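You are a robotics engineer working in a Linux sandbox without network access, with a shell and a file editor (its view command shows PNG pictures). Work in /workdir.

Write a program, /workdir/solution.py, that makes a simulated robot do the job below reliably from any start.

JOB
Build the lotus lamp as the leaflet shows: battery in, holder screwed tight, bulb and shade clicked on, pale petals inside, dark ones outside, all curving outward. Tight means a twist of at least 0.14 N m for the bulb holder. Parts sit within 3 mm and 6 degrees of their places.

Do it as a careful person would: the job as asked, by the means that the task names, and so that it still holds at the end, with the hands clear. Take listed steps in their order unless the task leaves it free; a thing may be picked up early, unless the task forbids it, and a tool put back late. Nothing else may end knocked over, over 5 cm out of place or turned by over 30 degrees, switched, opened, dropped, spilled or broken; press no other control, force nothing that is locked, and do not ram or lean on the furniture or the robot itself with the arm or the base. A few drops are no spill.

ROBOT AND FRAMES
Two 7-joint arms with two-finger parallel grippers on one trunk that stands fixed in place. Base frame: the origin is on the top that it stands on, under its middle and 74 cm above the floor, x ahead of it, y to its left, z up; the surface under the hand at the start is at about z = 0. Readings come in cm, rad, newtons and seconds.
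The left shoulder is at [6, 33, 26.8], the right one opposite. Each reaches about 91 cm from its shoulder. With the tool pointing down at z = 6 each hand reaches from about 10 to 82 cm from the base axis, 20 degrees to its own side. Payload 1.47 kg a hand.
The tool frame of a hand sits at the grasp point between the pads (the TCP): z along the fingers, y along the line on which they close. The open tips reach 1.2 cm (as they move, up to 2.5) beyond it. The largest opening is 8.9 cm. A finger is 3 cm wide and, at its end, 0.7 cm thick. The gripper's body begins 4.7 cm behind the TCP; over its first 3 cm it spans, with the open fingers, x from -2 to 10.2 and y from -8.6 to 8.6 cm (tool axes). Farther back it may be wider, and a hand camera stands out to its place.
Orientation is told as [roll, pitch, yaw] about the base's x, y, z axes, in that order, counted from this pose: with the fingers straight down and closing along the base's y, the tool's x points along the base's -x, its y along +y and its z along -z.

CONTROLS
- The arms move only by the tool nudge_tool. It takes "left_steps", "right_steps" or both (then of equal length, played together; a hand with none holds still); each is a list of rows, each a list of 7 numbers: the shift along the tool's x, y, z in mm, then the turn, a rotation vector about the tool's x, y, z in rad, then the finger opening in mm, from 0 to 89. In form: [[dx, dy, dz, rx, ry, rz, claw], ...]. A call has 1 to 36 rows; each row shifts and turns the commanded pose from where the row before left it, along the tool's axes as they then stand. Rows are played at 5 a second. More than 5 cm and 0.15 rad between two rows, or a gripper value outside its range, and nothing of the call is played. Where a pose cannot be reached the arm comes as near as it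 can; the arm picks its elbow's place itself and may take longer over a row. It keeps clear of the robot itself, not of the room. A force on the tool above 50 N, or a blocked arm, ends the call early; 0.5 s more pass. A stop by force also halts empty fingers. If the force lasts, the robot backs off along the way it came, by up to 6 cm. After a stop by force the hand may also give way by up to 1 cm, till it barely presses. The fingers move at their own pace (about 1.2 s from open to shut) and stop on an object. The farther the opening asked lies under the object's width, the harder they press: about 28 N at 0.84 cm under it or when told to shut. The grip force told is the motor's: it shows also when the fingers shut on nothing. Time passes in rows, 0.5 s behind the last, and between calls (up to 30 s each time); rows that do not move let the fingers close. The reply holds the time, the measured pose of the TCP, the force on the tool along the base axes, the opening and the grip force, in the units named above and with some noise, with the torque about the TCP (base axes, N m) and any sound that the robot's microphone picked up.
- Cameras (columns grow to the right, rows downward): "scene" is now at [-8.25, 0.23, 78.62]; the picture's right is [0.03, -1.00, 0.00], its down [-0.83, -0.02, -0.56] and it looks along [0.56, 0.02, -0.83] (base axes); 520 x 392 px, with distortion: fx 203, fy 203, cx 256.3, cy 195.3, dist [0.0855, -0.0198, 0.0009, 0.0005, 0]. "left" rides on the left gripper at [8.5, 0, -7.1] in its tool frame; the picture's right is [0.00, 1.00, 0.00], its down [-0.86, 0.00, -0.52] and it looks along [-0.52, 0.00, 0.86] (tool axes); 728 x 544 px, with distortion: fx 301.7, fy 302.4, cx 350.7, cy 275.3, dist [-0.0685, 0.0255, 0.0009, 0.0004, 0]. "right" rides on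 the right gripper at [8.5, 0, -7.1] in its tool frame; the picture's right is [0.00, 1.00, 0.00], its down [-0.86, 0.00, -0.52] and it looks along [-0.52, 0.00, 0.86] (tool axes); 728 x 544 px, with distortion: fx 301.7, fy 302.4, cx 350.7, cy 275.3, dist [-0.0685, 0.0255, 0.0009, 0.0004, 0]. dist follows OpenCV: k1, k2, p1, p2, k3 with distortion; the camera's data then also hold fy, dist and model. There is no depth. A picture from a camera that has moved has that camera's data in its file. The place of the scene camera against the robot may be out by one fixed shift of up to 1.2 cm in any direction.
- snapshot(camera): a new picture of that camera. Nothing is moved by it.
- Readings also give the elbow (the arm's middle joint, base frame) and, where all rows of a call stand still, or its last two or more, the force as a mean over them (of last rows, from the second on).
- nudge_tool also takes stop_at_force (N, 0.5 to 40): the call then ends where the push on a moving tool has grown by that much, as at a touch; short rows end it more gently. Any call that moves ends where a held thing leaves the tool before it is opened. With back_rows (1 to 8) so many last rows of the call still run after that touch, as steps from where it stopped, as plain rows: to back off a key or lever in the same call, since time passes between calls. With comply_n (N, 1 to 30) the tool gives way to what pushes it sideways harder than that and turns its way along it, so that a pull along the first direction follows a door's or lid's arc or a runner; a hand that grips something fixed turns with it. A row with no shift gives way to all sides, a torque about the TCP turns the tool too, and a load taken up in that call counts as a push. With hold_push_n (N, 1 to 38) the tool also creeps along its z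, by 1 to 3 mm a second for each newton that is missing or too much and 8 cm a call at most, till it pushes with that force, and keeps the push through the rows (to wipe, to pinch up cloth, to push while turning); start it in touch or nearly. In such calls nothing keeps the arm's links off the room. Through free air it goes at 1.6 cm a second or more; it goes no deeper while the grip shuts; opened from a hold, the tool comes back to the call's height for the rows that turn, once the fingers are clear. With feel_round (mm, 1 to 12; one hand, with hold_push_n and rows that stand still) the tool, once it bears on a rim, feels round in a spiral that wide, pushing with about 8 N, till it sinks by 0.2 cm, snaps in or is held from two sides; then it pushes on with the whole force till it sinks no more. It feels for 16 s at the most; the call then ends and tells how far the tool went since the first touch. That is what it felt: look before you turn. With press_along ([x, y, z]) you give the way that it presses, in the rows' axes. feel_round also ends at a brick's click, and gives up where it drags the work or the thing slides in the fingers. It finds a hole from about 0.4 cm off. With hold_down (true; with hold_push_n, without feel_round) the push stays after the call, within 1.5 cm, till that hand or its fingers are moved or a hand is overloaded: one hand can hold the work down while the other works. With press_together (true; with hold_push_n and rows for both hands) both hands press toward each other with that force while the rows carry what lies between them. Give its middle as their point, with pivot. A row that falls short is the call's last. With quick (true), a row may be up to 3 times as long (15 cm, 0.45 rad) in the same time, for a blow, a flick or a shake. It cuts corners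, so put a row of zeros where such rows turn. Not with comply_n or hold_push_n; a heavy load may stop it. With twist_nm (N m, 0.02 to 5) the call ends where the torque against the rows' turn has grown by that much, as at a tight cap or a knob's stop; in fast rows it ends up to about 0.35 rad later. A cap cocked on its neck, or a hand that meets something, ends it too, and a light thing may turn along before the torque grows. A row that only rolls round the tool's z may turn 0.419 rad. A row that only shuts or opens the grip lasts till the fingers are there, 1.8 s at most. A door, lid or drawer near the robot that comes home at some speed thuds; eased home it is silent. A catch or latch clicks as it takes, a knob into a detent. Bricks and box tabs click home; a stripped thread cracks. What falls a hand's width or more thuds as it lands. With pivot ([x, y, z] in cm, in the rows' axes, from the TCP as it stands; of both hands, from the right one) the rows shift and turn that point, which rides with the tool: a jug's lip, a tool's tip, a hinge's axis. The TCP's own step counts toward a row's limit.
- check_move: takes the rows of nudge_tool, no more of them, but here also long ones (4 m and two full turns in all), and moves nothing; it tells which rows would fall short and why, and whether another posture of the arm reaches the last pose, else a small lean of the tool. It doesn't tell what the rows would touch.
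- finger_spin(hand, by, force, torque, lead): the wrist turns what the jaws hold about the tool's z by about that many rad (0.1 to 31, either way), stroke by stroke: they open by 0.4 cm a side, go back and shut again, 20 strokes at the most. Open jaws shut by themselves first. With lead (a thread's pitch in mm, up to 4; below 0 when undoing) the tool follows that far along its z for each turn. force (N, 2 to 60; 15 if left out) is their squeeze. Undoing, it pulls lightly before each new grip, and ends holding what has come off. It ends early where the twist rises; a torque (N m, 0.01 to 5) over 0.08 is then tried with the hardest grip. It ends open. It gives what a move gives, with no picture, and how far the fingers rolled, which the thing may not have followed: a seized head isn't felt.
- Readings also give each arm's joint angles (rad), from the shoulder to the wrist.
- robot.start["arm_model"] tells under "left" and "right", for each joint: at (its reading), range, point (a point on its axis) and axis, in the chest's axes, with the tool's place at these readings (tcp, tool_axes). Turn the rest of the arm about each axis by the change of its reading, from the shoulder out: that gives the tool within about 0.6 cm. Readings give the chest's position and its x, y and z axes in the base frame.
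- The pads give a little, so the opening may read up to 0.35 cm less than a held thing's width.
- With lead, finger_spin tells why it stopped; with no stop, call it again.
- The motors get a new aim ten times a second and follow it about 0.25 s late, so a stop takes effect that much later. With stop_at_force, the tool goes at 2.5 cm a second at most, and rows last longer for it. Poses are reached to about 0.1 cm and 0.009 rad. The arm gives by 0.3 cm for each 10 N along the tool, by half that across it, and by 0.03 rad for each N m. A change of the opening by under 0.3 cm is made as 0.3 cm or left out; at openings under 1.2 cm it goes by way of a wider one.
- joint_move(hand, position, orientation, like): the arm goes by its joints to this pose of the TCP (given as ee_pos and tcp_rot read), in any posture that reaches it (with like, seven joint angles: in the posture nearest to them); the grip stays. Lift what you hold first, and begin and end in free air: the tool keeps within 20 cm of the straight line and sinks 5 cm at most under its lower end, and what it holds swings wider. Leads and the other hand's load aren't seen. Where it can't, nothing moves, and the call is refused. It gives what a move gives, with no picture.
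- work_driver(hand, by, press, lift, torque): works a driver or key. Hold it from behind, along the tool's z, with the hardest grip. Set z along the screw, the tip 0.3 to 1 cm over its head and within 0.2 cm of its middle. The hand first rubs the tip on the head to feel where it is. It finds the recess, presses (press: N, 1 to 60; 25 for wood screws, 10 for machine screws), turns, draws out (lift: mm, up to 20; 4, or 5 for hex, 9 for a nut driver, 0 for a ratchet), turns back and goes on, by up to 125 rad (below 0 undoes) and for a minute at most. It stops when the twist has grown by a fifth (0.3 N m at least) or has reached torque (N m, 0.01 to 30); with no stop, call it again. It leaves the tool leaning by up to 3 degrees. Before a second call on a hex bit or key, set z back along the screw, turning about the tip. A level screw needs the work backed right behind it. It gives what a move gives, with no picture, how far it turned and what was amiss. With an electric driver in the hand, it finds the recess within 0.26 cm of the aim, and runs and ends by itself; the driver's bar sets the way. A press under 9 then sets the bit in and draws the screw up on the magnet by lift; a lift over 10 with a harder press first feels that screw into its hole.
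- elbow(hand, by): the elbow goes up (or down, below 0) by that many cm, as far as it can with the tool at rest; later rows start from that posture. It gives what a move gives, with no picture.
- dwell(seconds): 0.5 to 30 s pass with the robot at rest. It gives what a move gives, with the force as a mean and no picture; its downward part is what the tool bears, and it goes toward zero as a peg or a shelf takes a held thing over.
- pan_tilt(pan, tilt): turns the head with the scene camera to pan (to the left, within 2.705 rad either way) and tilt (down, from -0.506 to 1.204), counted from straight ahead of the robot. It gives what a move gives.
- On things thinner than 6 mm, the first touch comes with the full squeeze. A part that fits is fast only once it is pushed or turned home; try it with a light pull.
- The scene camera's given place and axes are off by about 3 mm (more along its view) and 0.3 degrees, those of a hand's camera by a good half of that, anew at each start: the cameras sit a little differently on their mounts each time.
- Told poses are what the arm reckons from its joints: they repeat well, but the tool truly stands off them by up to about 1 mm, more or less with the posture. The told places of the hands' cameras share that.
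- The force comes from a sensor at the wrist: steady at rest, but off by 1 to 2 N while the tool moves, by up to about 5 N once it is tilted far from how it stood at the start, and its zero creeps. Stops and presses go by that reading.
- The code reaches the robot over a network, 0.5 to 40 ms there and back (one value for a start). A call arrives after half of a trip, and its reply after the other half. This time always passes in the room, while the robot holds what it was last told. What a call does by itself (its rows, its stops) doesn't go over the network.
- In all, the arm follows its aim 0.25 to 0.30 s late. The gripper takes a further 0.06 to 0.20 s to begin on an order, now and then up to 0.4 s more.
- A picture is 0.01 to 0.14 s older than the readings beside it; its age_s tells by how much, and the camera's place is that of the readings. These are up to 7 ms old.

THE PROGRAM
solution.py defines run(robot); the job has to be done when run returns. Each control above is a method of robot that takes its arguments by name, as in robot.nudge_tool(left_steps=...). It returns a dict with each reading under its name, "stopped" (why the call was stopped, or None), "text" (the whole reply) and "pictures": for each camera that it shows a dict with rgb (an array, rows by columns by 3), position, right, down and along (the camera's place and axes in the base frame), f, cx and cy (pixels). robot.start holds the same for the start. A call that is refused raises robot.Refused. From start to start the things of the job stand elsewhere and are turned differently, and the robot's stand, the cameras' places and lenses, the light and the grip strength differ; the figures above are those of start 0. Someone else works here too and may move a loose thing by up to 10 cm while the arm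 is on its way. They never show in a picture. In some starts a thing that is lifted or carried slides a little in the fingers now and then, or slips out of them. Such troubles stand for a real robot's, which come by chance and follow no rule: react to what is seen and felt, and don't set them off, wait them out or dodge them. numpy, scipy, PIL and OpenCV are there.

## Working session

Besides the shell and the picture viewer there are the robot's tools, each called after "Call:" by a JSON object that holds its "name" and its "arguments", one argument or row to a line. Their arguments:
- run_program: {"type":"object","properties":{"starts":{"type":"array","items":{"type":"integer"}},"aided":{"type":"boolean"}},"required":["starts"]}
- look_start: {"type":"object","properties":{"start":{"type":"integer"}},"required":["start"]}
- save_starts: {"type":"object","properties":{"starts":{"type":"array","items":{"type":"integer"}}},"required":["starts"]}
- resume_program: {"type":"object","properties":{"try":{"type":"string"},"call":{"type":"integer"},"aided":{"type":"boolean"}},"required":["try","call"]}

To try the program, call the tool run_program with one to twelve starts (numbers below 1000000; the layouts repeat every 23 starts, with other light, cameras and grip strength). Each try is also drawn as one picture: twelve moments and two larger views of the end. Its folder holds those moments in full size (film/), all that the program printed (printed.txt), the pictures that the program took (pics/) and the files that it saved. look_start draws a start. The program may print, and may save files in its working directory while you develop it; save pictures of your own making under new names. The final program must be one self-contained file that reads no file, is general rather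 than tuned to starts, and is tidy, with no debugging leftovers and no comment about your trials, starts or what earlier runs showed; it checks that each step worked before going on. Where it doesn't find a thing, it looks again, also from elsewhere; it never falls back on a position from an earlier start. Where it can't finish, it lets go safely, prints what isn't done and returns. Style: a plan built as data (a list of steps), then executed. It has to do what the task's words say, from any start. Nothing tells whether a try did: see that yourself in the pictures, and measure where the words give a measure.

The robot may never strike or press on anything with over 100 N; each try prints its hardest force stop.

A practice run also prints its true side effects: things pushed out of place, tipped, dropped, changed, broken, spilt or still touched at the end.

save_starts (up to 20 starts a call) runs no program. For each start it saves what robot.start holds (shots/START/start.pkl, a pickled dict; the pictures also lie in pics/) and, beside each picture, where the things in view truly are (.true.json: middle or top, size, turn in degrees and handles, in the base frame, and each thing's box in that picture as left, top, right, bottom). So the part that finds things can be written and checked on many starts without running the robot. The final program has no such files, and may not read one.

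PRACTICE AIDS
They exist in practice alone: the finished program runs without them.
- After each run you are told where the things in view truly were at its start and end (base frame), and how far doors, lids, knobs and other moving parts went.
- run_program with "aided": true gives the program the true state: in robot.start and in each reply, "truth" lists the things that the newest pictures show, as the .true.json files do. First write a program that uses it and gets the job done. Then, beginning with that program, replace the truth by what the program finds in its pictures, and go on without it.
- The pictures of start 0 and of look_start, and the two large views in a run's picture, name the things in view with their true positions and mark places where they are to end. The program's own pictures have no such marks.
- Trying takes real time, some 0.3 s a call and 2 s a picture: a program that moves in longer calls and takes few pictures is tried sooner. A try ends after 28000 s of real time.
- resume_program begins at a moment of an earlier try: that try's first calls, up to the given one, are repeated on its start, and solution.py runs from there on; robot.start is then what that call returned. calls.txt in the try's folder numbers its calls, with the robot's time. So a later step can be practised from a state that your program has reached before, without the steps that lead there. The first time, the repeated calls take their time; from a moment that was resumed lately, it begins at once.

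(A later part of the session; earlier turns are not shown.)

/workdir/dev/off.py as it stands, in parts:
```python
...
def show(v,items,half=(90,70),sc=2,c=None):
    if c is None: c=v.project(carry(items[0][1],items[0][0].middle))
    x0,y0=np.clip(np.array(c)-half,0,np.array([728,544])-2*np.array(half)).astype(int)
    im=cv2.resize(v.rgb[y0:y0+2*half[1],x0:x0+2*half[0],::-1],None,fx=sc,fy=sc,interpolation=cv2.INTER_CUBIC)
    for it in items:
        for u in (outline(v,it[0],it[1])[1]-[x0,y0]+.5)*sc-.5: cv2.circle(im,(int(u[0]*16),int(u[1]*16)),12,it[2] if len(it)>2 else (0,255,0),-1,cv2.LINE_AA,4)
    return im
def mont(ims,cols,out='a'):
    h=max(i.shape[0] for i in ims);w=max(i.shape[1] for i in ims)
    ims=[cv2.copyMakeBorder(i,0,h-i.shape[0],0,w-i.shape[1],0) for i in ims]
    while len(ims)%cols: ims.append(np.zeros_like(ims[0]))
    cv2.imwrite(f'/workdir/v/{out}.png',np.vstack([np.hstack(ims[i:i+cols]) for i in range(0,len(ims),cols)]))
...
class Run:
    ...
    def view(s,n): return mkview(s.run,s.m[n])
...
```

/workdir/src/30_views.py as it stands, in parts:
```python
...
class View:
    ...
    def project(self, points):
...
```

```bash
cd /workdir/runs; awk '/pale petal in socket 8/{p=1} p' 045_start231/log.txt | grep -v -E "best_of|snap " | sed -E 's/ q\[[^]]*\]//g' | cut -c1-190 | head -120
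```

```text
RES ==== pale petal in socket 8 t950.4 n602 cpu83
#603 t952.5 joint L [39.94, 37.99, 28.02] [0.003, 0.0, -2.679] F[0.1, -0.9, -0.2] w8.88 g0.0 T-0.01  
RES pick right pale petal [ 27.25 -25.36   0.97] w1.9/3.3 at[0.81 1.9  0.3 ] tilt0.30 m0.07 endFalse
#604 t954.7 joint R [31.73, -23.93, 13.6] [0.368, -0.283, 1.471] F[-0.7, 0.6, -0.4] w8.88 g0.1 T-0.01  
RES   pick s0.83 fill0.93 d[-0.24  0.12 -0.21] r[-3.  4. -5.] err[ 0.11 -0.04  0.06] dtilt-1 dyaw1
RES   pick s0.41 fill0.91 d[-0.5   0.37 -1.  ] r[ 6. -3. -4.] err[-0.48  0.33 -0.7 ] dtilt-33 dyaw-177
#606 t956.6 nudge R [31.73, -23.95, 13.63] [0.368, -0.285, 1.472] F[-1.3, 0.5, -0.4] w3.4 g0.1 T-0.05  
#607 t958.0 nudge R [28.15, -21.37, 7.62] [0.075, -0.239, 1.632] F[-0.6, 0.4, -0.1] w3.4 g0.1 T-0.03  
RES   pick s0.84 fill0.93 d[-0.07  0.03 -0.14] r[ 1. -1. -1.] err[ 0.04 -0.01 -0.08] dtilt0 dyaw0
RES   pick s0.40 fill0.92 d[-0.17  0.34 -0.88] r[  7.  -3. -13.] err[-0.21  0.32 -0.73] dtilt-32 dyaw-179
#609 t958.8 nudge R [28.12, -21.26, 6.8] [0.089, -0.262, 1.621] F[-0.1, 0.3, -0.2] w3.4 g0.0 T-0.01  
#610 t961.9 nudge R [27.76, -20.45, 3.86] [0.085, -0.262, 1.622] F[-0.6, 0.1, 0.5] w3.4 g0.1 T-0.04 {'stop_at_force': 4} stopped in row 13 (right hand): the force on the tool changed by as m
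RES   feel short0.42 F[-0.6  0.1  0.5]
#611 t963.1 nudge R [27.65, -20.51, 3.85] [0.089, -0.26, 1.621] F[-3.0, -1.9, 0.9] w1.51 g0.2 T-0.01  
#612 t964.5 nudge R [27.66, -20.47, 3.84] [0.091, -0.258, 1.623] F[-2.9, -1.9, 0.9] w1.24 g0.3 T0.0  
RES   squeeze False w1.24/1.95 g0.3
pale petal in socket 8: the pale petal was missed
RES !!!! Changed the pale petal was missed 
#613 t966.5 nudge R [28.62, -22.44, 11.54] [0.089, -0.258, 1.622] F[-0.5, 0.7, -0.3] w1.2 g0.0 T-0.02  
#614 t967.9 nudge R [29.11, -25.57, 22.35] [0.207, 0.215, 1.639] F[0.2, 0.2, -1.1] w8.88 g0.0 T0.03  
#616 t969.7 nudge R [33.97, -27.45, 23.95] [0.16, 0.009, 2.412] F[0.3, -0.1, -0.5] w8.88 g0.1 T0.01  
#618 t971.6 nudge R [32.49, -19.26, 24.13] [0.1, -0.019, -3.114] F[-0.1, 0.0, -0.8] w8.88 g0.1 T0.01  
#620 t973.4 nudge R [25.12, -15.3, 22.11] [0.231, 0.26, 2.428] F[0.2, -0.2, -1.0] w8.88 g0.1 T0.01  
RES stock [ 26.94 -25.21] [0, 0, 0, 0, 1, 8] cpu85 mem239
RES pick right pale petal [ 26.93 -25.3    0.64] w1.7/3.1 at[0.3  2.24 0.02] tilt0.61 m-0.21 endFalse
#622 t977.0 joint R [51.92, -17.0, 27.65] [0.128, 0.728, -2.873] F[-0.2, 0.2, -0.6] w8.88 g0.0 T-0.04  
#623 t979.5 joint R [28.2, -26.22, 12.66] [-0.253, 0.543, -1.829] F[-1.1, 0.5, -0.1] w8.88 g0.2 T-0.11  
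RES   pick s0.91 fill0.93 d[ 0.08 -0.02  0.02] r[ 1. -0.  0.] err[ 0.21 -0.12 -0.04] dtilt2 dyaw-1
RES   pick s0.66 fill0.91 d[ 0.04 -0.03 -0.58] r[  4.  -5. -20.] err[ 0.18 -0.17 -0.37] dtilt-28 dyaw-179
#625 t981.2 nudge R [28.26, -26.24, 12.63] [-0.253, 0.543, -1.829] F[-1.3, 1.0, 0.1] w3.15 g0.0 T-0.13  
#626 t982.5 nudge R [26.32, -22.77, 7.28] [0.162, 0.606, -1.606] F[-0.6, 1.5, 0.0] w3.15 g0.1 T-0.14  
RES   pick s0.84 fill0.93 d[-0.04 -0.01 -0.05] r[-1.  0. -0.] err[ 0.17 -0.13 -0.09] dtilt2 dyaw0
RES   pick s0.58 fill0.92 d[-0.   -0.   -0.04] r[ 4. -1. -4.] err[ 0.1  -0.15  0.11] dtilt-28 dyaw180
#628 t983.4 nudge R [26.53, -22.2, 6.56] [0.152, 0.594, -1.604] F[-0.8, 1.1, -0.2] w3.15 g0.0 T-0.14  
#629 t986.6 nudge R [27.05, -20.25, 3.67] [0.152, 0.594, -1.604] F[-0.8, 1.1, 0.0] w3.15 g0.0 T-0.12 {'stop_at_force': 4} 
RES   feel short0.00 F[-0.8  1.1  0. ]
#630 t988.2 nudge R [26.9, -20.2, 3.67] [0.152, 0.593, -1.601] F[-4.2, 0.4, 0.8] w1.64 g9.0 T-0.09  
RES   squeeze True w1.64/1.72 g9.0
#631 t989.4 nudge R [26.75, -20.2, 4.19] [0.148, 0.59, -1.6] F[-4.9, 0.8, -1.6] w1.64 g8.6 T-0.05 {'stop_at_force': 7} stopped in row 3 (right hand): the force on the tool changed by as much
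#632 t991.0 nudge R [26.75, -20.2, 4.19] [0.148, 0.59, -1.6] F[-0.5, 0.8, 0.3] w2.83 g0.0 T-0.1  
pale petal in socket 8: the pale petal is stuck
RES !!!! Changed the pale petal is stuck 
#633 t993.0 nudge R [25.71, -24.59, 10.72] [0.161, 0.59, -1.602] F[-1.0, 1.2, 0.1] w2.83 g0.1 T-0.16  
#634 t995.5 joint R [47.94, -35.2, 24.8] [0.19, 0.632, 3.016] F[0.8, 0.5, -1.2] w2.83 g0.2 T-0.07  
#635 t997.4 joint R [28.98, -25.6, 22.36] [0.22, 0.222, 1.644] F[0.4, 0.1, -0.8] w2.83 g0.1 T0.01  
#636 t999.0 nudge R [28.98, -25.61, 22.35] [0.223, 0.222, 1.644] F[0.3, 0.1, -0.9] w8.88 g0.2 T0.01  
#638 t1000.9 nudge R [33.84, -27.5, 23.94] [0.169, -0.005, 2.414] F[0.0, 0.2, -0.8] w8.88 g0.1 T0.02  
#640 t1002.7 nudge R [32.35, -19.24, 24.13] [0.103, -0.028, -3.107] F[0.1, -0.2, -0.4] w8.88 g0.1 T0.01  
#642 t1004.6 nudge R [24.95, -15.3, 22.12] [0.239, 0.258, 2.437] F[0.5, -0.5, -1.0] w8.88 g0.1 T0.0  
RES stock [ 26.66 -25.29] [0, 0, 0, 0, 1, 8] cpu87 mem239
RES pick right pale petal [ 26.61 -25.22   0.62] w1.7/3.1 at[0.23 2.4  0.07] tilt0.61 m-0.57 endFalse
#644 t1008.3 joint R [52.07, -16.56, 27.48] [0.11, 0.728, -2.887] F[-0.3, 0.7, 0.0] w8.88 g0.0 T-0.09  
#645 t1010.8 joint R [28.39, -26.34, 12.71] [-0.288, 0.529, -1.88] F[-1.9, 0.3, 0.5] w8.88 g0.1 T-0.18  
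RES   pick s0.91 fill0.93 d[-0.    0.01 -0.03] r[ 1. -0. -0.] err[ 0.11 -0.   -0.01] dtilt3 dyaw-1
RES   pick s0.72 fill0.93 d[ 0.01 -0.01 -0.47] r[  4.  -5. -19.] err[ 0.06 -0.04 -0.23] dtilt-27 dyaw-179
#647 t1012.4 nudge R [28.38, -26.29, 12.72] [-0.293, 0.527, -1.876] F[-1.1, 1.0, 0.1] w3.09 g0.1 T-0.1  
#648 t1013.8 nudge R [26.25, -22.88, 7.32] [0.106, 0.612, -1.665] F[-1.1, 0.7, 0.4] w3.09 g0.2 T-0.15  
RES   pick s0.84 fill0.93 d[ 0.   -0.03  0.06] r[-1.  0.  0.] err[ 0.11 -0.03  0.06] dtilt2 dyaw-1
RES   pick s0.65 fill0.93 d[-0.01  0.   -0.29] r[  1.  -3. -12.] err[ 0.05 -0.05  0.01] dtilt-26 dyaw-180
#650 t1014.7 nudge R [26.36, -22.17, 6.51] [0.117, 0.604, -1.649] F[-1.3, 0.7, -0.3] w3.09 g0.1 T-0.16  
#651 t1017.7 nudge R [26.95, -20.21, 3.7] [0.119, 0.606, -1.651] F[-0.1, 0.7, -0.3] w3.09 g0.0 T-0.08 {'stop_at_force': 4} 
RES   feel short0.00 F[-0.1  0.7 -0.3]
#652 t1019.4 nudge R [26.9, -20.21, 3.71] [0.118, 0.604, -1.646] F[-3.9, 0.3, 1.0] w1.64 g8.2 T-0.13  
RES   squeeze True w1.64/1.69 g8.2
#653 t1020.8 nudge R [26.8, -20.3, 4.34] [0.117, 0.604, -1.646] F[-4.7, 0.3, -0.4] w1.64 g7.9 T-0.09 {'stop_at_force': 7} stopped in row 4 (right hand): the force on the tool changed by as m
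#654 t1022.0 nudge R [26.99, -20.32, 4.45] [0.117, 0.604, -1.655] F[-1.0, 0.6, -0.1] w2.88 g0.0 T-0.14  
pale petal in socket 8: the pale petal is stuck
RES !!!! Changed the pale petal is stuck 
#655 t1024.0 nudge R [25.65, -24.7, 10.92] [0.119, 0.604, -1.655] F[-1.0, 0.5, -0.1] w2.88 g0.1 T-0.13  
#656 t1026.4 joint R [48.27, -35.02, 24.99] [0.169, 0.642, 2.988] F[0.9, 0.1, -0.8] w2.88 g0.1 T-0.03  
#657 t1028.4 joint R [28.87, -25.52, 22.38] [0.227, 0.225, 1.642] F[0.0, -0.2, -0.9] w2.88 g0.1 T0.02  
#658 t1030.2 nudge R [28.89, -25.54, 22.36] [0.228, 0.223, 1.646] F[0.0, -0.1, -1.0] w8.88 g0.0 T0.02  
#660 t1032.0 nudge R [33.85, -27.47, 24.06] [0.174, -0.007, 2.417] F[-0.7, -0.1, -0.6] w8.88 g0.1 T0.02  
#662 t1033.9 nudge R [32.37, -19.21, 24.18] [0.102, -0.033, -3.108] F[0.4, 0.0, -0.6] w8.88 g0.0 T0.01  
#664 t1035.7 nudge R [24.91, -15.22, 22.29] [0.243, 0.257, 2.436] F[0.6, -0.5, -1.1] w8.88 g0.0 T-0.01  
RES stock [ 26.49 -25.25] [0, 0, 0, 0, 1, 8] cpu89 mem239
RES drag pale petal [ 26.42 -25.25   0.59] n665
#666 t1041.0 joint R [21.94, -27.77, 12.0] [0.002, -0.347, -2.618] F[-0.3, 0.2, -0.7] w8.88 g0.0 T0.04  
#667 t1042.5 nudge R [21.96, -27.77, 12.0] [0.002, -0.347, -2.618] F[-0.3, 0.1, -0.7] w3.0 g0.0 T0.03  
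#668 t1043.7 nudge R [21.92, -27.72, 6.96] [0.002, -0.351, -2.618] F[-0.2, -0.4, -0.8] w3.0 g0.1 T0.0  
#669 t1046.9 nudge R [21.92, -27.77, 2.95] [0.002, -0.351, -2.618] F[-0.4, -0.5, -0.9] w3.0 g0.1 T0.01 {'stop_at_force': 3} 
RES   feel short0.00 F[-0.4 -0.5 -0.9]
#670 t1049.1 nudge R [23.31, -26.98, 2.95] [-0.001, -0.356, -2.619] F[-0.3, 0.1, -0.7] w3.0 g0.1 T0.03 {'stop_at_force': 6} stopped in row 9 (right hand): the force on the tool changed by as
RES   feel short3.67 F[-0.3  0.1 -0.7]
#671 t1049.9 nudge R [22.95, -27.22, 2.97] [0.004, -0.347, -2.621] F[0.0, 0.1, -0.9] w3.0 g0.0 T0.03  
#672 t1051.7 nudge R [22.94, -27.24, 12.01] [0.0, -0.349, -2.62] F[-0.4, -0.1, -1.2] w3.0 g0.0 T0.03  
#673 t1054.8 joint R [29.47, -24.48, 22.24] [0.169, 0.224, 1.628] F[0.1, -0.1, -1.0] w3.0 g0.0 T0.02  
#674 t1056.6 nudge R [29.47, -24.48, 22.23] [0.169, 0.224, 1.628] F[0.0, 0.0, -0.9] w8.88 g0.1 T0.02  
#676 t1058.5 nudge R [34.26, -26.28, 23.65] [0.136, 0.033, 2.405] F[-0.2, -0.2, -0.4] w8.88 g0.0 T0.02  
#678 t1060.4 nudge R [32.76, -18.13, 23.72] [0.101, 0.021, -3.103] F[0.3, 0.3, -0.6] w8.88 g0.0 T0.0  
#680 t1062.2 nudge R [25.42, -14.2, 21.89] [0.204, 0.297, 2.426] F[0.3, 0.1, -1.0] w8.88 g0.0 T0.0  
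RES stock [ 28.33 -24.14] [0, 0, 0, 0, 1, 8] cpu92 mem239
RES dragged True
RES drag pale petal [ 25.88 -23.72   0.51] n681
#682 t1066.3 joint R [32.08, -30.03, 27.12] [0.344, -0.087, -3.02] F[0.4, 0.2, -1.0] w8.88 g0.1 T0.0  
#683 t1068.0 joint R [23.31, -28.04, 11.93] [-0.002, -0.351, -2.093] F[0.3, 0.0, -0.8] w8.88 g0.0 T0.02  
#684 t1069.5 nudge R [23.34, -28.02, 11.94] [-0.002, -0.351, -2.093] F[0.0, 0.1, -1.0] w2.96 g0.2 T0.02  
#685 t1070.5 nudge R [23.28, -28.07, 7.02] [-0.004, -0.353, -2.093] F[0.0, 0.4, -1.0] w2.96 g0.0 T0.04  
#686 t1073.7 nudge R [23.28, -28.05, 2.93] [-0.002, -0.351, -2.093] F[0.0, -0.3, -0.9] w2.96 g0.1 T0.02 {'stop_at_force': 3} 
RES   feel short0.00 F[ 0.  -0.3 -0.9]
#687 t1076.5 nudge R [24.88, -25.27, 2.98] [-0.002, -0.353, -2.095] F[-1.9, -1.7, 0.7] w2.92 g0.0 T-0.01 {'stop_at_force': 6} 
RES   feel short0.00 F[-1.9 -1.7  0.7]
#688 t1077.3 nudge R [24.73, -25.65, 2.99] [-0.002, -0.349, -2.093] F[0.0, -0.5, -0.7] w2.96 g0.1 T0.02  
#689 t1079.1 nudge R [24.66, -25.66, 11.96] [0.0, -0.349, -2.093] F[0.2, 0.0, -0.8] w2.96 g0.1 T0.0  
#690 t1082.6 joint R [28.92, -22.99, 22.43] [0.227, 0.22, 1.649] F[0.2, 0.0, -0.9] w2.96 g0.0 T0.01  
#691 t1084.4 nudge R [28.91, -22.97, 22.39] [0.227, 0.22, 1.649] F[-0.2, 0.0, -1.3] w8.88 g0.1 T0.03  
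#693 t1086.3 nudge R [33.85, -24.83, 24.02] [0.171, -0.007, 2.419] F[-0.1, 0.3, -0.7] w8.88 g0.0 T0.02  
#695 t1088.1 nudge R [32.35, -16.58, 24.19] [0.096, -0.033, -3.103] F[-0.3, 0.0, -0.5] w8.88 g0.1 T0.01  
#697 t1090.0 nudge R [24.96, -12.66, 22.17] [0.236, 0.253, 2.436] F[0.7, -0.2, -1.2] w8.88 g0.1 T-0.01  
RES stock [ 26.5  -22.64] [0, 0, 0, 0, 0, 8] cpu95 mem239
RES dragged True
pale petal in socket 8: no pale petal is to be seen
RES !!!! Missing no pale petal is to be seen 
#699 t1093.2 nudge R [31.49, -1.63, 20.97] [0.073, 0.251, 2.538] F[0.6, -0.3, -1.0] w8.88 g0.1 T0.01  
#701 t1094.7 nudge R [31.45, -17.69, 20.95] [0.067, 0.25, 2.536] F[0.3, -0.5, -0.7] w8.88 g0.1 T0.01  
#703 t1097.0 joint R [47.81, -7.9, 42.8] [-1.07, 0.25, 2.537] F[-1.5, 1.1, -0.4] w8.88 g0.1 T-0.33  
#704 t1100.0 joint R [31.57, -31.69, 20.97] [0.065, 0.255, 2.534] F[0.1, 0.0, -0.7] w8.88 g0.1 T0.01  
#706 t1101.7 nudge R [41.43, -29.01, 20.48] [0.005, 0.333, -3.14] F[0.1, 0.0, -0.7] w8.88 g0.1 T0.0  
#708 t1103.8 nudge R [41.4, -12.95, 20.42] [0.002, 0.337, -3.141] F[0.4, -0.4, -1.0] w8.88 g0.1 T0.0  
#710 t1106.9 joint R [55.14, 2.8, 40.15] [-0.655, 0.894, -3.118] F[-1.3, 1.7, -0.2] w8.88 g0.0 T-0.33  
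```

```bash
cd /workdir; cat dev/off.py; cat dev/t_32.py dev/t_43.py
```

```text
"""offline helpers: loads src/*.py"""
import glob,pickle,sys,time,json
for _f in sorted(glob.glob('/workdir/src/*.py')): exec(compile(open(_f).read(),_f,'exec'))
from scipy.optimize import least_squares
np.set_printoptions(precision=2,suppress=True,linewidth=180)
def pk(f): return pickle.load(open(f,'rb'))
def vw(f,mount=np.eye(4),cut=328):
    v=View(pk('/workdir/runs/'+f+'.pkl'),mount); v.free[cut:]=0; v.framed=v.free; v.name=f; return v
def dpose(d): return frame(spin(d[3:6]),d[:3])
def show(v,items,half=(90,70),sc=2,c=None):
    if c is None: c=v.project(carry(items[0][1],items[0][0].middle))
    x0,y0=np.clip(np.array(c)-half,0,np.array([728,544])-2*np.array(half)).astype(int)
    im=cv2.resize(v.rgb[y0:y0+2*half[1],x0:x0+2*half[0],::-1],None,fx=sc,fy=sc,interpolation=cv2.INTER_CUBIC)
    for it in items:
        for u in (outline(v,it[0],it[1])[1]-[x0,y0]+.5)*sc-.5: cv2.circle(im,(int(u[0]*16),int(u[1]*16)),12,it[2] if len(it)>2 else (0,255,0),-1,cv2.LINE_AA,4)
    return im
def mont(ims,cols,out='a'):
    h=max(i.shape[0] for i in ims);w=max(i.shape[1] for i in ims)
    ims=[cv2.copyMakeBorder(i,0,h-i.shape[0],0,w-i.shape[1],0) for i in ims]
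    while len(ims)%cols: ims.append(np.zeros_like(ims[0]))
    cv2.imwrite(f'/workdir/v/{out}.png',np.vstack([np.hstack(ims[i:i+cols]) for i in range(0,len(ims),cols)]))
def fit_shape(make,x,sig,groups,iters=(8,6,4,3,2,2,2),psig=(3,3,3,.5,.5,.5)):
    """groups: [(pose,[views])]; returns x, poses"""
    x=np.array(x,float);x0=x.copy();poses=[g[0] for g in groups];n=len(x)
    for reach in iters:
        sh=make(x);obs=[];(ed,shr)=sh.mark_edges;mid=shift(*sh.middle)
        for gi,(g,T) in enumerate(zip(groups,poses)):
            for v in g[1]:
                m,p,nr,mat=outline(v,sh,T)
                if len(m)==0: continue
                m=cKDTree(sh.marks).query(m)[1]
                d,w=find_edges(v,p,nr,mat,reach);obs.append((gi,v,ed[m],shr[m],p+d[:,None]*nr,nr,w))
        def res(y):
            P=make(y[:n]).points;r=[]
            for gi,v,e,s,t,nr,w in obs:
                T=poses[gi]@mid@dpose(y[n+6*gi:])@inverse(mid);r.append(w*((v.project(carry(T,P[e[:,0]]*(1-s)+P[e[:,1]]*s))-t)*nr).sum(1))
            return np.r_[np.concatenate(r),.3*(y[:n]-x0)/sig,.3*y[n:]/np.tile(psig,len(poses))]
        s=least_squares(res,np.r_[x,np.zeros(6*len(poses))],loss='cauchy',f_scale=reach/4,max_nfev=12);x=s.x[:n]
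        poses=[T@mid@dpose(s.x[n+6*i:])@inverse(mid) for i,T in enumerate(poses)]
    print(np.round(x,2).tolist(),'med',np.median(abs(s.fun)))
    return x,poses
def tri(vs,uvs):
    A=np.zeros((3,3));b=np.zeros(3)
    for v,uv in zip(vs,uvs):
        d=v.rays([uv])[0];M=np.eye(3)-np.outer(d,d);A+=M;b+=M@v.place
    return np.linalg.solve(A,b)
def lv(f,w=None,w2=None):
    d=pk(f if f.startswith('/') else '/workdir/runs/'+f+'.pkl');v=View.__new__(View);v.__dict__.update(d);v.tint=np.zeros(3,np.float32) if 'tint' not in d else d['tint']
    if 'hands' not in d:
        v.framed=np.zeros_like(v.free);v.framed[5:495,5:-5]=1;v.hands=[];v.slack=.06;v.add_hand(v.tool,w or 8.9,True)
        if w2: v.add_hand(v.other,w2,False)
    v.name=f;return v
def stream(f):
    out=[]
    with open(f,'rb') as f:
        while True:
            try: out.append(pickle.load(f))
            except Exception: return out
def metas(run):
    out=stream(f'/workdir/runs/{run}/views.pk')
    fs=sorted(glob.glob(f'/workdir/runs/{run}/pics/*.json'),key=lambda f:int(f.split('/')[-1].split('_')[0]));fs=[f for f in fs if 'true' not in f and '/000_' not in f]
    js=[json.load(open(f))['position'] for f in fs];i=0
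    for m in out:
        for j in range(i,len(fs)):
            if m['cam'] in fs[j][-11:] and np.abs(np.subtract(js[j],m['told'][:3,3])).max()<.25: m['file']=fs[j][:-4]+'png';i=j+1;break
    return out
KD={k.name:k for k in KINDS}
class Run:
    def __init__(s,run):
        s.run=glob.glob(f'/workdir/runs/*{run}')[-1].split('/')[-1];s.m={m['n']:m for m in metas(s.run)};s.things=stream(f'/workdir/runs/{s.run}/things.pk')
    def view(s,n): return mkview(s.run,s.m[n])
    def at(s,n,tag=None): return [t for t in s.things if t['n']==n and tag in(None,t['tag'])]
    def pic(s,n,half=(110,90),sc=2,i=-1,k=-1,plain=False):
        t=s.at(n)[i];v=s.view(t['views'][k]);T=t.get('tool',np.eye(4));sh=KD[t['kind']].shape
        im=show(v,[] if plain else [(sh,T@t['after'])],half,sc,v.project(carry(T@t['after'],sh.middle)));cv2.putText(im,f'{s.run[9:]}#{n}',(4,14),0,.5,(255,255,0),1);return im
def mkview(run,m,off=0):
    v=View.__new__(View);v.shadow=0.;v.__dict__.update(m);v.free=cv2.imdecode(m['png'],0);v.framed=np.zeros_like(v.free);v.framed[5:495,5:-5]=1
    v.rgb=np.ascontiguousarray(cv2.imread(m['file'])[...,::-1]);return v
def survey(run,n=23):
    ms=metas(run)[:n];vs=[mkview(run,m) for m in ms]
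    try: base,cal=pk(f'/workdir/runs/{run}/cal.pk')
    except FileNotFoundError: return None,vs,[]
    if run.startswith('021'):
        try: base,cal=pk(f'/workdir/runs/{run}/cal2.pk')
        except FileNotFoundError:
            base[2,3]=0;c={h:calibrate(base,[v for v in vs[:6] if v.cam==h]) for h in('left','right')};base=blend(c['left'][0],c['right'][0],.5)
            cal={h:(m,(base-b)[:3,3]) for h,(b,m) in c.items()};pickle.dump((base,cal),open(f'/workdir/runs/{run}/cal2.pk','wb'));print(cal['left'][1],base[:3,3])
        for v in vs: v.pose=shift(*cal[v.cam][1])@v.told@cal[v.cam][0]
    for v in vs: v.balance(carry(base,BOARD))
    tr={}
    for m in ms:
        for t in m['truth'] or []: tr[(t['name'],round(t['centre'][0]),round(t['centre'][1]))]=t
    out=[]
    for t in tr.values():
        if not any(t['name']==o['name'] and np.linalg.norm(np.subtract(t['centre'],o['centre']))<.3 for o in out): out.append(t)
    return base,vs,out
RUNS=[f'021_start{s}' for s in(1,4,7,12,13,19)]
from off import *
R=Run(sys.argv[1]);n=int(sys.argv[2]);st=R.at(n,'stock')[0];prev=[t for t in R.things if t['tag']=='stock' and t['n']<n][-1]
vs=[R.view(k) for k in st['views']];loose=[Thing(KD[a],T,s) for a,T,s in st['loose']];old=[Thing(KD[a],T,s) for a,T,s in prev['loose']]
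for t in loose:
    if np.abs(t.middle[:2]-st['centre']).max()<22: print(t.kind.name,t.middle,round(t.support,2))
ims=[]
for v in vs:
    im=v.rgb[...,::-1].copy();im[v.free==0]//=2
    for t in loose:
        for u in outline(v,t.kind.shape,t.pose)[1]: cv2.circle(im,(int(u[0]),int(u[1])),1,(0,255,0),-1)
    ims.append(im)
mont(ims,2)
from off import *
R=Run(sys.argv[1]);ims=[]
for n in map(int,sys.argv[2:]):
    ts=[t for t in R.things if t['tag']!='stock' and n in t['views']]
    v=R.view(n)
    if ts:
        t=ts[0] if len(ts)==2 else ts[-1];T=t.get('tool',np.eye(4));sh=KD[t['kind']].shape
        im=show(v,[(sh,T@t['after'])],(80,70),2)
    else: im=show(v,[],(160,140),1,v.project(np.array([44,2,8.])))
    cv2.putText(im,f'#{n} {v.cam}',(4,14),0,.5,(255,255,0),1);ims.append(im)
mont(ims,5)
```

```bash
cd /workdir/dev; cat > t_50.py <<'E'
from off import *
R=Run(sys.argv[1]);ims=[]
c=np.array(list(map(float,sys.argv[2].split(','))))
for n in map(int,sys.argv[3:]):
    v=R.view(n);im=show(v,[],(150,110),2 if len(sys.argv)<10 else 1,v.project(c));cv2.putText(im,f'#{n} {v.cam}',(4,14),0,.5,(255,255,0),1);ims.append(im)
mont(ims,3 if len(sys.argv)<10 else 5)
E
python3 t_50.py 045_start231 26.5,-23,0.5 605 615 674 692 696 698 2>&1 | tail -3; cat ../src/45_find.py
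```

```text
    def view(s,n): return mkview(s.run,s.m[n])
                                       ~~~^^^
KeyError: 674
# ---------------------------------------------------------------------------- finding parts

CHANNELS = NAMES + ['vein', 'bright']


class Volume:
    """For each small cell of a block of space, how much it looks like each material in the views."""

    CELL = 0.34

    def __init__(self, views, board, low, high):
        self.board = board
        self.low, self.size = np.r_[low, 0], np.r_[np.ceil(np.subtract(high, low) / self.CELL), 23].astype(int)
        total = np.zeros((*self.size, len(CHANNELS) + 1), np.float32)
        for view in views:
            maps = self.maps(view)
            first, last = (np.clip((view.place[:2] + span - low) / self.CELL, 0, self.size[:2]).astype(int)
                           for span in (-27, 27))
            if (last > first).all():
                cells = np.stack(np.mgrid[first[0]:last[0], first[1]:last[1], :1], -1)[:, :, 0] * self.CELL + self.low
                weight = np.float32(np.linalg.norm(cells - view.place, axis=-1, keepdims=True) / 30) ** -4
                for k in range(self.size[2]):
                    pixels = view.project(cells + k * self.CELL * EZ)
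                    values = np.concatenate([sample(part, pixels) for part in maps], -1)
                    total[first[0]:last[0], first[1]:last[1], k] += weight * values
        self.cells = np.zeros((*self.size, len(CHANNELS)), np.uint8)
        for k in range(self.size[2]):
            self.cells[:, :, k] = 255 * total[:, :, k, :-1] / np.maximum(total[:, :, k, -1:], 60)

    @staticmethod
    def maps(view):
        """The view's likeness to each channel, and where it is free, in stacks of at most four."""
        colours = view.colours()
        purple = cv2.GaussianBlur(colours[..., 0], (0, 0), 0.8)
        size = int(1.4 * view.lens[0, 0] / max(view.place[2], 12)) | 1
        filled = cv2.morphologyEx(purple, cv2.MORPH_CLOSE, cv2.getStructuringElement(cv2.MORPH_ELLIPSE, (size, size)))
        vein = np.clip(2.5 * (filled - purple) / np.maximum(filled, 0.3) - 0.15, 0, 1) * (filled > 0.35) * (purple > -0.05)
        light = cv2.GaussianBlur(colours[..., 2], (0, 0), 1.5)
        light -= cv2.morphologyEx(light, cv2.MORPH_OPEN, np.ones((4 * size + 1,) * 2))
        bright = likeness(colours, 'steel') * np.clip(6 * light - 0.3, 0, 1)
        layers = [likeness(colours, name) for name in NAMES] + [vein, bright, np.ones_like(vein)]
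        layers = [np.uint8(255 * layer * view.free) for layer in layers]
        return [np.dstack(layers[i:i + 4]) for i in range(0, len(layers), 4)]

    def score(self, pattern, axes, origins):
        """How well the pattern fits, for turns and places that broadcast against each other."""
        offsets = (axes @ pattern.points.T).swapaxes(-1, -2)
        index = np.float32((origins - self.low) / self.CELL + 0.5)[..., None, :] + np.float32(offsets / self.CELL)
        index = np.clip(index.astype(np.int32), 0, self.size - 1)
        return self.cells[index[..., 0], index[..., 1], index[..., 2], pattern.channels] @ pattern.weights / 255


class Pattern:
    """What a kind of part looks like in a volume when it rests in a certain way.

    Each group is a channel, a weight and points in the part's frame.
    """

    def __init__(self, kind, axes, centre, groups, tilts):
        self.kind, self.rest, self.tilts = kind, frame(axes) @ shift(*-centre), tilts
        self.points = carry(self.rest, np.concatenate([points for *_, points in groups]))
        self.channels = np.concatenate([[CHANNELS.index(name)] * len(points) for name, _, points in groups])
        self.weights = np.float32(np.concatenate([[weight / len(points)] * len(points) for _, weight, points in groups]))
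        self.height = -carry(self.rest, kind.shape.points)[:, 2].min()
        self.yaws = np.arange(0, 6.28, 0.175) if any(tilts) else np.zeros(1)

    def seeds(self, volume, count, heights):
        """The best distinct poses on a coarse grid, at these heights, or else on the board or the table."""
        key = ndimage.maximum_filter(volume.cells[..., self.channels[0]].max(2), 5 - 4 * self.kind.is_petal)
        spots = 2 * volume.CELL * np.argwhere(key[::2, ::2, None] > 90) + volume.low
        spots = spots[~in_leaflet(carry(inverse(volume.board), spots), 0.6)]
        if not len(spots):
            return []
        heights = heights or [floor_height(carry(inverse(volume.board), spots)).clip(0)[:, None]]
        origins = np.concatenate([spots + (self.height + z) * EZ for z in heights])
        turns = spin(self.yaws[:, None] * EZ)
        scores = np.array([volume.score(self, axes, origins) for axes in turns])
        poses = []
        while len(poses) < count and scores.max() > 0.3:
            i, j = np.unravel_index(scores.argmax(), scores.shape)
            poses.append(frame(turns[i], origins[j]))
            near = np.linalg.norm((origins - origins[j])[:, :2], axis=1) < 2.2
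            scores[np.ix_(np.cos(self.yaws - self.yaws[i]) > 0.8, near)] = 0
        return poses

    def climb(self, volume, pose, chance, rise):
        """Improves a seed by drawing poses about it and moving toward the best of them."""
        spread = np.array([0.35, 0.35, rise, *self.tilts, 0.09 * any(self.tilts)])
        mean, sigma = np.zeros(6), spread
        for _ in range(9):
            draws = mean + sigma * chance.standard_normal((160, 6))
            scores = volume.score(self, pose[:3, :3] @ spin(draws[:, 3:]), pose[:3, 3] + draws[:, :3])
            best = np.argsort(-scores)[:20]
            mean, sigma = draws[best].mean(0), 0.45 * sigma + 0.6 * draws[best].std(0)
        pose = frame(pose[:3, :3] @ spin(mean[3:]), pose[:3, 3] + mean[:3])
        return Thing(self.kind, pose @ self.rest, float(scores[best].mean()))


def petal_patterns(kind):
    shape = kind.shape

    def blade(shares, across, beyond=0.0):
        widths = shape.half_width * np.interp(shares, shape.STATIONS, shape.WIDTHS)
        return [shape.section(share)[:3, 3] + x * (width + beyond) * EX for share, width in zip(shares, widths) for x in across]

    sides = blade(np.linspace(0.06, 0.9, 11), (-0.8, 0.8)) + blade(np.linspace(0.15, 0.75, 5), (-0.5, 0.5))
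    groups = [(shape.material, 0.7, sides + blade([0.96], [0])),
              (shape.material, -0.45, blade(np.linspace(0.06, 1, 11), (-1, 1), 0.4) + blade([1.06], [0])),
              ('vein', 0.5, blade(np.linspace(0.4, 0.8, 9), [0])), ('vein', -0.3, sides[22:]),
              ('tab', 0.4, lattice((-0.5, 0.5, 2), (0, 0, 1), (0.3, 2.1, 4))),
              ('tab', -0.25, np.r_[lattice((-1.25, 1.25, 2), (0, 0, 1), (0.2, 1.8, 3)), [(0, 0, -0.5)]])]
    chord = shape.section(1)[:3, 3]
    return [Pattern(kind, spin(np.pi / 2 * EY) @ aim(chord, side * EY)[:3, :3].T, shape.section(0.45)[:3, 3], groups, (0.2, 0.1))
            for side in (-1, 1)]


def round_patterns(kind, key):
    """Patterns of a round part that lies, stands or stands on its head; key is its most telling material."""
    shape, patterns = kind.shape, []
    for tilt in (np.pi / 2,) if shape is BULB else (np.pi / 2, 0, np.pi):
        axes = spin(tilt * EY)
        up = shape.normals @ axes[2]
        rim = (np.abs(up) < 0.25) & (np.linalg.norm(shape.normals, axis=1) > 0.5)
        groups = []
        for name in [key] + [name for name in NAMES if name != key]:
            faces, weight = (shape.materials == NAMES.index(name)) & (up > -0.05), 0.8 if name == key else 0.4
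            if (up[faces] > 0.05).any() or name == key:
                channel = 'bright' if name == 'white' else name
                groups.append((channel, weight, shape.centres[faces] - 0.1 * shape.normals[faces]))
                groups.append((channel, -0.7 * weight, (shape.centres + 0.7 * shape.normals)[rim]))
        patterns.append(Pattern(kind, axes, shape.middle, groups, (0, 0.06 * np.sin(tilt).round())))
    return patterns


PATTERNS = (petal_patterns(PALE_KIND) + petal_patterns(DARK_KIND) + round_patterns(BATTERY_KIND, 'blue')
            + round_patterns(HOLDER_KIND, 'black') + round_patterns(BULB_KIND, 'flame') + round_patterns(SHADE_KIND, 'white'))


def best_views(views, thing, count=4):
    """The nearest views that show the thing."""
    points = thing.points[::5]
    shown = [np.mean(sample(view.free, view.project(points))) for view in views]
    order = np.argsort([np.linalg.norm(view.place - thing.middle) / (share + 1e-3) for view, share in zip(views, shown)])
    return [views[i] for i in order if shown[i] > 0.3][:count]


def filled(thing, views):
    """The share of the thing that the views show, and how much of that has its materials' colours."""
    fits, area = [np.zeros(5)], 1
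    for view in views:
        image = paint(view, thing.kind.shape, thing.pose)[0][::2, ::2]
        rows, columns = np.nonzero(image * view.free[::2, ::2])
        fits.append(likeness(view.colours(2.0 * np.c_[columns, rows]), image[rows, columns] - 1))
        area += np.count_nonzero(image)
    fits = np.concatenate(fits)
    return len(fits) / area, float(fits.mean())


def settle(thing, views, reaches=(7, 5, 3, 2, 2), play=(1.5, 0.4)):
    """The thing, moved onto its outline in the views."""
    place, tilt, roll = play[0], play[1], play[1]
    if not thing.kind.is_petal:
        tilt, roll = 0.02 if abs(thing.pose[2, 2]) > 0.98 else tilt, 0.01
    return Thing(thing.kind, *refine(thing.kind.shape, thing.pose, views, reaches, (place, place, place, tilt, tilt, roll)))


def fit_in_hand(thing, views, play):
    """The thing, moved onto its outline in views that are placed in the tool frame.

    Round parts stay midway between the pads, and all but the bulging bulb stay parallel to them.
    """
    shape, pose, (place, tilt) = thing.kind.shape, thing.pose, play
    play = (place, place, place, tilt, tilt, tilt)
    if not thing.kind.is_petal:
        rocks = shape is BULB
        along = pose[:3, 2] * (1, rocks, 1)
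        pose = aim(along, np.cross(EY, along), thing.middle * (1, 0, 1)) @ shift(*-shape.middle)
        play = (place, 0.02, place, tilt if rocks else 0.005, tilt, 0.005)
    fits = [Thing(thing.kind, *refine(shape, pose, views, (12, 8, 5, 3, 2, 2) if place > 0.2 else (4, 3, 2), play))]
    pads, across = shift(z=1.6), pose[:3, 0] * np.sign(pose[1, 0])
    if thing.kind.is_petal and 0.7 < across[1] < 0.99:
        squared = pads @ frame(spin(np.cross(across, EY))) @ inverse(pads) @ pose
        fits.append(Thing(thing.kind, *refine(shape, squared, views, (12, 8, 5, 3, 2, 2), play)))
    best = foremost(fits, 0.03)
    if best.support < 0.5 and place > 0.2 and (shape is not BULB or len(views) > 1):
        slips = [pads @ turn(EY, angle) @ inverse(pads) for angle in (-0.5, -0.3, -0.15, 0.15, 0.3, 0.5)]
        slips += [shift(x, 0, z) for x, z in ((0.9, 0), (-0.9, 0), (0, 0.9), (0, -0.9))]
        slid = [Thing(thing.kind, *refine(shape, slip @ pose, views, (14, 8, 5, 3, 2, 2), play)) for slip in slips]
        best = foremost([best] + slid, 0.1)
    return best


def overlap(a, b):
    """The share of a that lies under or over b, and by how much b is higher there."""
    ours, theirs = a.points, b.points
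    gap, nearest = cKDTree(theirs[:, :2]).query(ours[:, :2], distance_upper_bound=0.4)
    near = np.isfinite(gap)
    return near.mean(), np.mean(theirs[nearest[near], 2] - ours[near, 2]) if near.any() else 0.0


def covering(thing, others):
    """The things that lie on this one."""
    pairs = [(other, *overlap(thing, other)) for other in others
             if other is not thing and np.linalg.norm((other.middle - thing.middle)[:2]) < 13]
    return [other for other, share, rise in pairs if share > 0.02 and 0 < rise < 4]


def standing_petals(views, board):
    """The petals that stand in the stands."""
    found = []
    for stand, kind, angle in itertools.product(STANDS, (PALE_KIND, DARK_KIND), (0, np.pi)):
        thing = Thing(kind, board @ stand @ turn(EZ, angle) @ shift(z=-1.95))
        near = best_views(views, thing, 5)
        if len(near) > 1 and filled(thing, near)[1] > 0.62:
            fit = settle(thing, near, (5, 3, 2, 2), (0.2, 0.06))
            if fit.support > 0.42 and filled(fit, near)[1] > 0.7:
                found.append(fit)
    return found


def in_leaflet(points, margin):
    """Which of the points, in the board's frame, are behind the leaflet's face or within the margin before it."""
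    x, y, z = points.T
    return (x + 15.2 + 0.577 * z < margin) & (np.abs(y) < 20 + margin)


def plausible(thing, board):
    """Whether the thing rests above the table and the board, and before the leaflet."""
    points = carry(inverse(board), thing.points)
    floor = floor_height(points)
    sunk = (points[:, 2] < np.minimum(floor, 0) - 0.7).any() or np.mean(points[:, 2] < floor - 0.6) > 0.06
    return not sunk and not in_leaflet(points, -0.8).any()


def alike(a, b):
    """Whether two things are guesses at the same part."""
    parallel = not a.kind.is_petal or abs(a.pose[:3, 2] @ b.pose[:3, 2]) > 0.7
    return a.kind is b.kind and parallel and np.linalg.norm(a.middle - b.middle) < 2


def turned_over(thing):
    """The pose that the thing is easily mistaken for: a petal on its other face, a round part end for end."""
    shape = thing.kind.shape
    centre, axis = (shape.skin.mean(0), shape.section(1)[:3, 3] - 0.8 * EZ) if thing.kind.is_petal else (shape.middle, EX)
    return Thing(thing.kind, thing.pose @ shift(*centre) @ turn(unit(axis), np.pi) @ shift(*-centre), thing.support)


def print_upright(view, pose):
    """How clearly the "3.7 V" on a battery in this pose reads upright; below zero if it stands on its head."""
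    angle, z = np.meshgrid(np.radians(np.arange(0, 480, 2)), np.linspace(2.5, 0.9, 30))
    outward = np.stack([np.cos(angle), np.sin(angle), 0 * angle], -1)
    band = carry(pose, 1.52 * outward + z[..., None] * EZ)
    shown = np.sum(unit(view.place - band) * (outward @ pose[:3, :3].T), -1) > 0.3
    shown &= view.sees(band.reshape(-1, 3)).reshape(shown.shape)
    red = np.log(sample(view.rgb, view.project(band))[..., 0] + np.float32(15))
    ink = shown * np.clip(2 * (red - cv2.morphologyEx(red, cv2.MORPH_OPEN, np.ones((7, 7)))) - 0.2, 0, 1)
    ink = np.maximum(ink - np.median(ink, 0), 0)
    strokes = [[(2, 2), (6, 1), (10, 3), (9, 7), (5, 8), (10, 10), (10, 13), (6, 15), (2, 14)], [(15, 14), (15, 15)],
               [(20, 1), (30, 1), (24, 15)], [(36, 1), (42, 15), (48, 1)]]
    text = cv2.polylines(np.zeros((17, 51), np.float32), [np.int32(stroke) for stroke in strokes], False, 1, 2)
    up, down = (cv2.matchTemplate(ink, turned_text, cv2.TM_CCORR).max() for turned_text in (text, text[::-1, ::-1].copy()))
    return (up - down) / text.sum()


def strongest(things):
    return max(things, key=lambda thing: thing.support)


def foremost(fits, margin):
    """The first of the fits, unless another is better by the margin."""
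    return strongest(fits) if strongest(fits).support > fits[0].support + margin else fits[0]


def credit(thing, board):
    """How far a fit is to be believed; a round part most likely lies or stands level on the board or the table."""
    points = carry(inverse(board), thing.points)
    level = not 0.17 < abs(thing.pose[2, 2]) < 0.985 and abs((points[:, 2] - floor_height(points)).min()) < 0.35
    return thing.support + 0.07 * (level and not thing.kind.is_petal) if plausible(thing, board) else 0.0


def jog(fit, views, board):
    """The best fit of a round part that is found by laying this one every way, then by pushing and tilting it."""
    def best_of(poses):
        fits = [settle(Thing(fit.kind, pose), views, (12, 8, 5, 3, 2, 2)) for pose in poses]
        return max(fits, key=lambda thing: credit(thing, board))

    centre, lowest = shift(*fit.kind.shape.middle), fit.points[:, 2].min()
    ground = lowest if lowest > SOCKET_TOP else floor_height(carry(inverse(board), [fit.middle])).clip(0)[0]
    leans = [shift()] + [turn(heading(angle), 0.33) for angle in np.arange(4) * np.pi / 2]
    rests = [shift(*fit.middle[:2], ground + pattern.height) @ way @ pattern.rest for pattern in PATTERNS if pattern.kind is fit.kind
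             for way in ([turn(EZ, yaw) for yaw in pattern.yaws[::4]] if any(pattern.tilts) else leans)]
    pushes = [shift(z=z) @ turn(EX, angle) for z in (-1.8, -0.9, 0, 0.9, 1.8) for angle in (0, np.pi)] + leans[1:]
    fit = best_of([fit.pose] + rests)
    for _ in range(2):
        fit = best_of([fit.pose @ centre @ push @ inverse(centre) for push in pushes])
    return fit


def confirm(guesses, views, board):
    """The best fit from these guesses at one part; None if the views don't bear it out."""
    near, kind = best_views(views, guesses[0]), guesses[0].kind
    fits = [settle(guess, near) for guess in guesses if len(near) > 1 and np.all(np.greater(filled(guess, near), (0.25, 0.4)))]
    if not fits:
        return None
    if kind.is_petal:
        fits.append(settle(turned_over(strongest(fits)), near, (12, 8, 5, 3, 2, 2)))
    else:
        fits = [jog(fit, near, board) for fit in sorted(fits, key=lambda thing: -thing.support)[:2]]
    fit = settle(max(fits, key=lambda thing: credit(thing, board)), near, (5, 3, 2))
    good = credit(fit, board) > (0.42 if kind.is_petal else 0.3) and filled(fit, near)[1] > (0.58 if kind.is_petal else 0.5)
    return (turned_over(fit) if kind is BATTERY_KIND and fit.pose[2, 2] < -0.85 else fit) if good else None


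def guess(kind, volume, least):
    """Poses in which the volume looks like a part of this kind, best first."""
    chance = np.random.default_rng(0)
    searches = [(12, (0.2, 0.9, 1.7, 2.6))] if kind.is_petal else [(5, ()), (3, (1.7, 2.6, 3.5))]
    guesses = [pattern.climb(volume, seed, chance, 0.5 if heights else 0.03) for pattern in PATTERNS if pattern.kind is kind
               for count, heights in searches for seed in pattern.seeds(volume, count, heights)]
    return sorted((thing for thing in guesses if thing.support > least), key=lambda thing: -thing.support)


def detect(views, board, corners, lacking, fitted, known):
    """The loose parts that the views show between two corners; lacking tells which kinds are short, given those found.

    The known parts are tried as guesses too. Parts that others cover are found, or at least suspected, in a second round.
    """
    views = [view.behind([thing for thing in fitted if thing.kind.shape not in (BATTERY, HOLDER)]) for view in views]
    found = standing_petals(views, board)
    views = [view.behind(found) for view in views]
    for least in (0.9, 0.3):
        kinds = [kind for kind in KINDS[::-1] if kind in lacking(found) or kind.is_petal and least > 0.5]
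        volume = kinds and Volume(views, board, *corners)
        for kind in kinds:
            guesses = guess(kind, volume, least if kind.is_petal else 0.3) + [thing for thing in known if thing.kind is kind]
            guesses, fits = [thing for thing in guesses if plausible(thing, board)], []
            suspects = [thing for thing in guesses if least < 0.5 < thing.support and covering(thing, found)][:1]
            while guesses:
                rivals = [thing for thing in guesses if alike(thing, guesses[0])]
                guesses = [thing for thing in guesses if thing not in rivals]
                fit = confirm([thing for i, thing in enumerate(rivals) if i < (3 if kind.is_petal else 7) or thing in known], views, board)
                if fit and kind.is_petal:
                    views = [view.behind([fit]) for view in views]
                fits += [fit] if fit else []
            found += fits if kind.is_petal else sorted(fits, key=lambda thing: -credit(thing, board))[:1] or suspects
    return found
```

```bash
cd /workdir/dev; grep -E "snap" ../runs/045_start231/log.txt | awk '{print $1}' | tr '\n' ' ' | tail -c 400; python3 t_50.py 045_start231 26.5,-23,0.5 605 615 675 692 696 698 2>&1 | tail -3
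```

```text
#513 #515 #524 #527 #530 #538 #541 #548 #549 #552 #554 #564 #567 #570 #577 #580 #587 #588 #591 #593 #602 #605 #608 #615 #617 #619 #621 #624 #627 #637 #639 #641 #643 #646 #649 #659 #661 #663 #665 #675 #677 #679 #681 #692 #694 #696 #698 #700 #702 #705 #707 #709 #712 #714 #716 #718 #721 #723 #726 #728 #730 #732 #734 #736 #739 #741 #743 #745 #747 #749 #751 #753 #756 #758 #760 #762 #764 #766 #768 #770 
```

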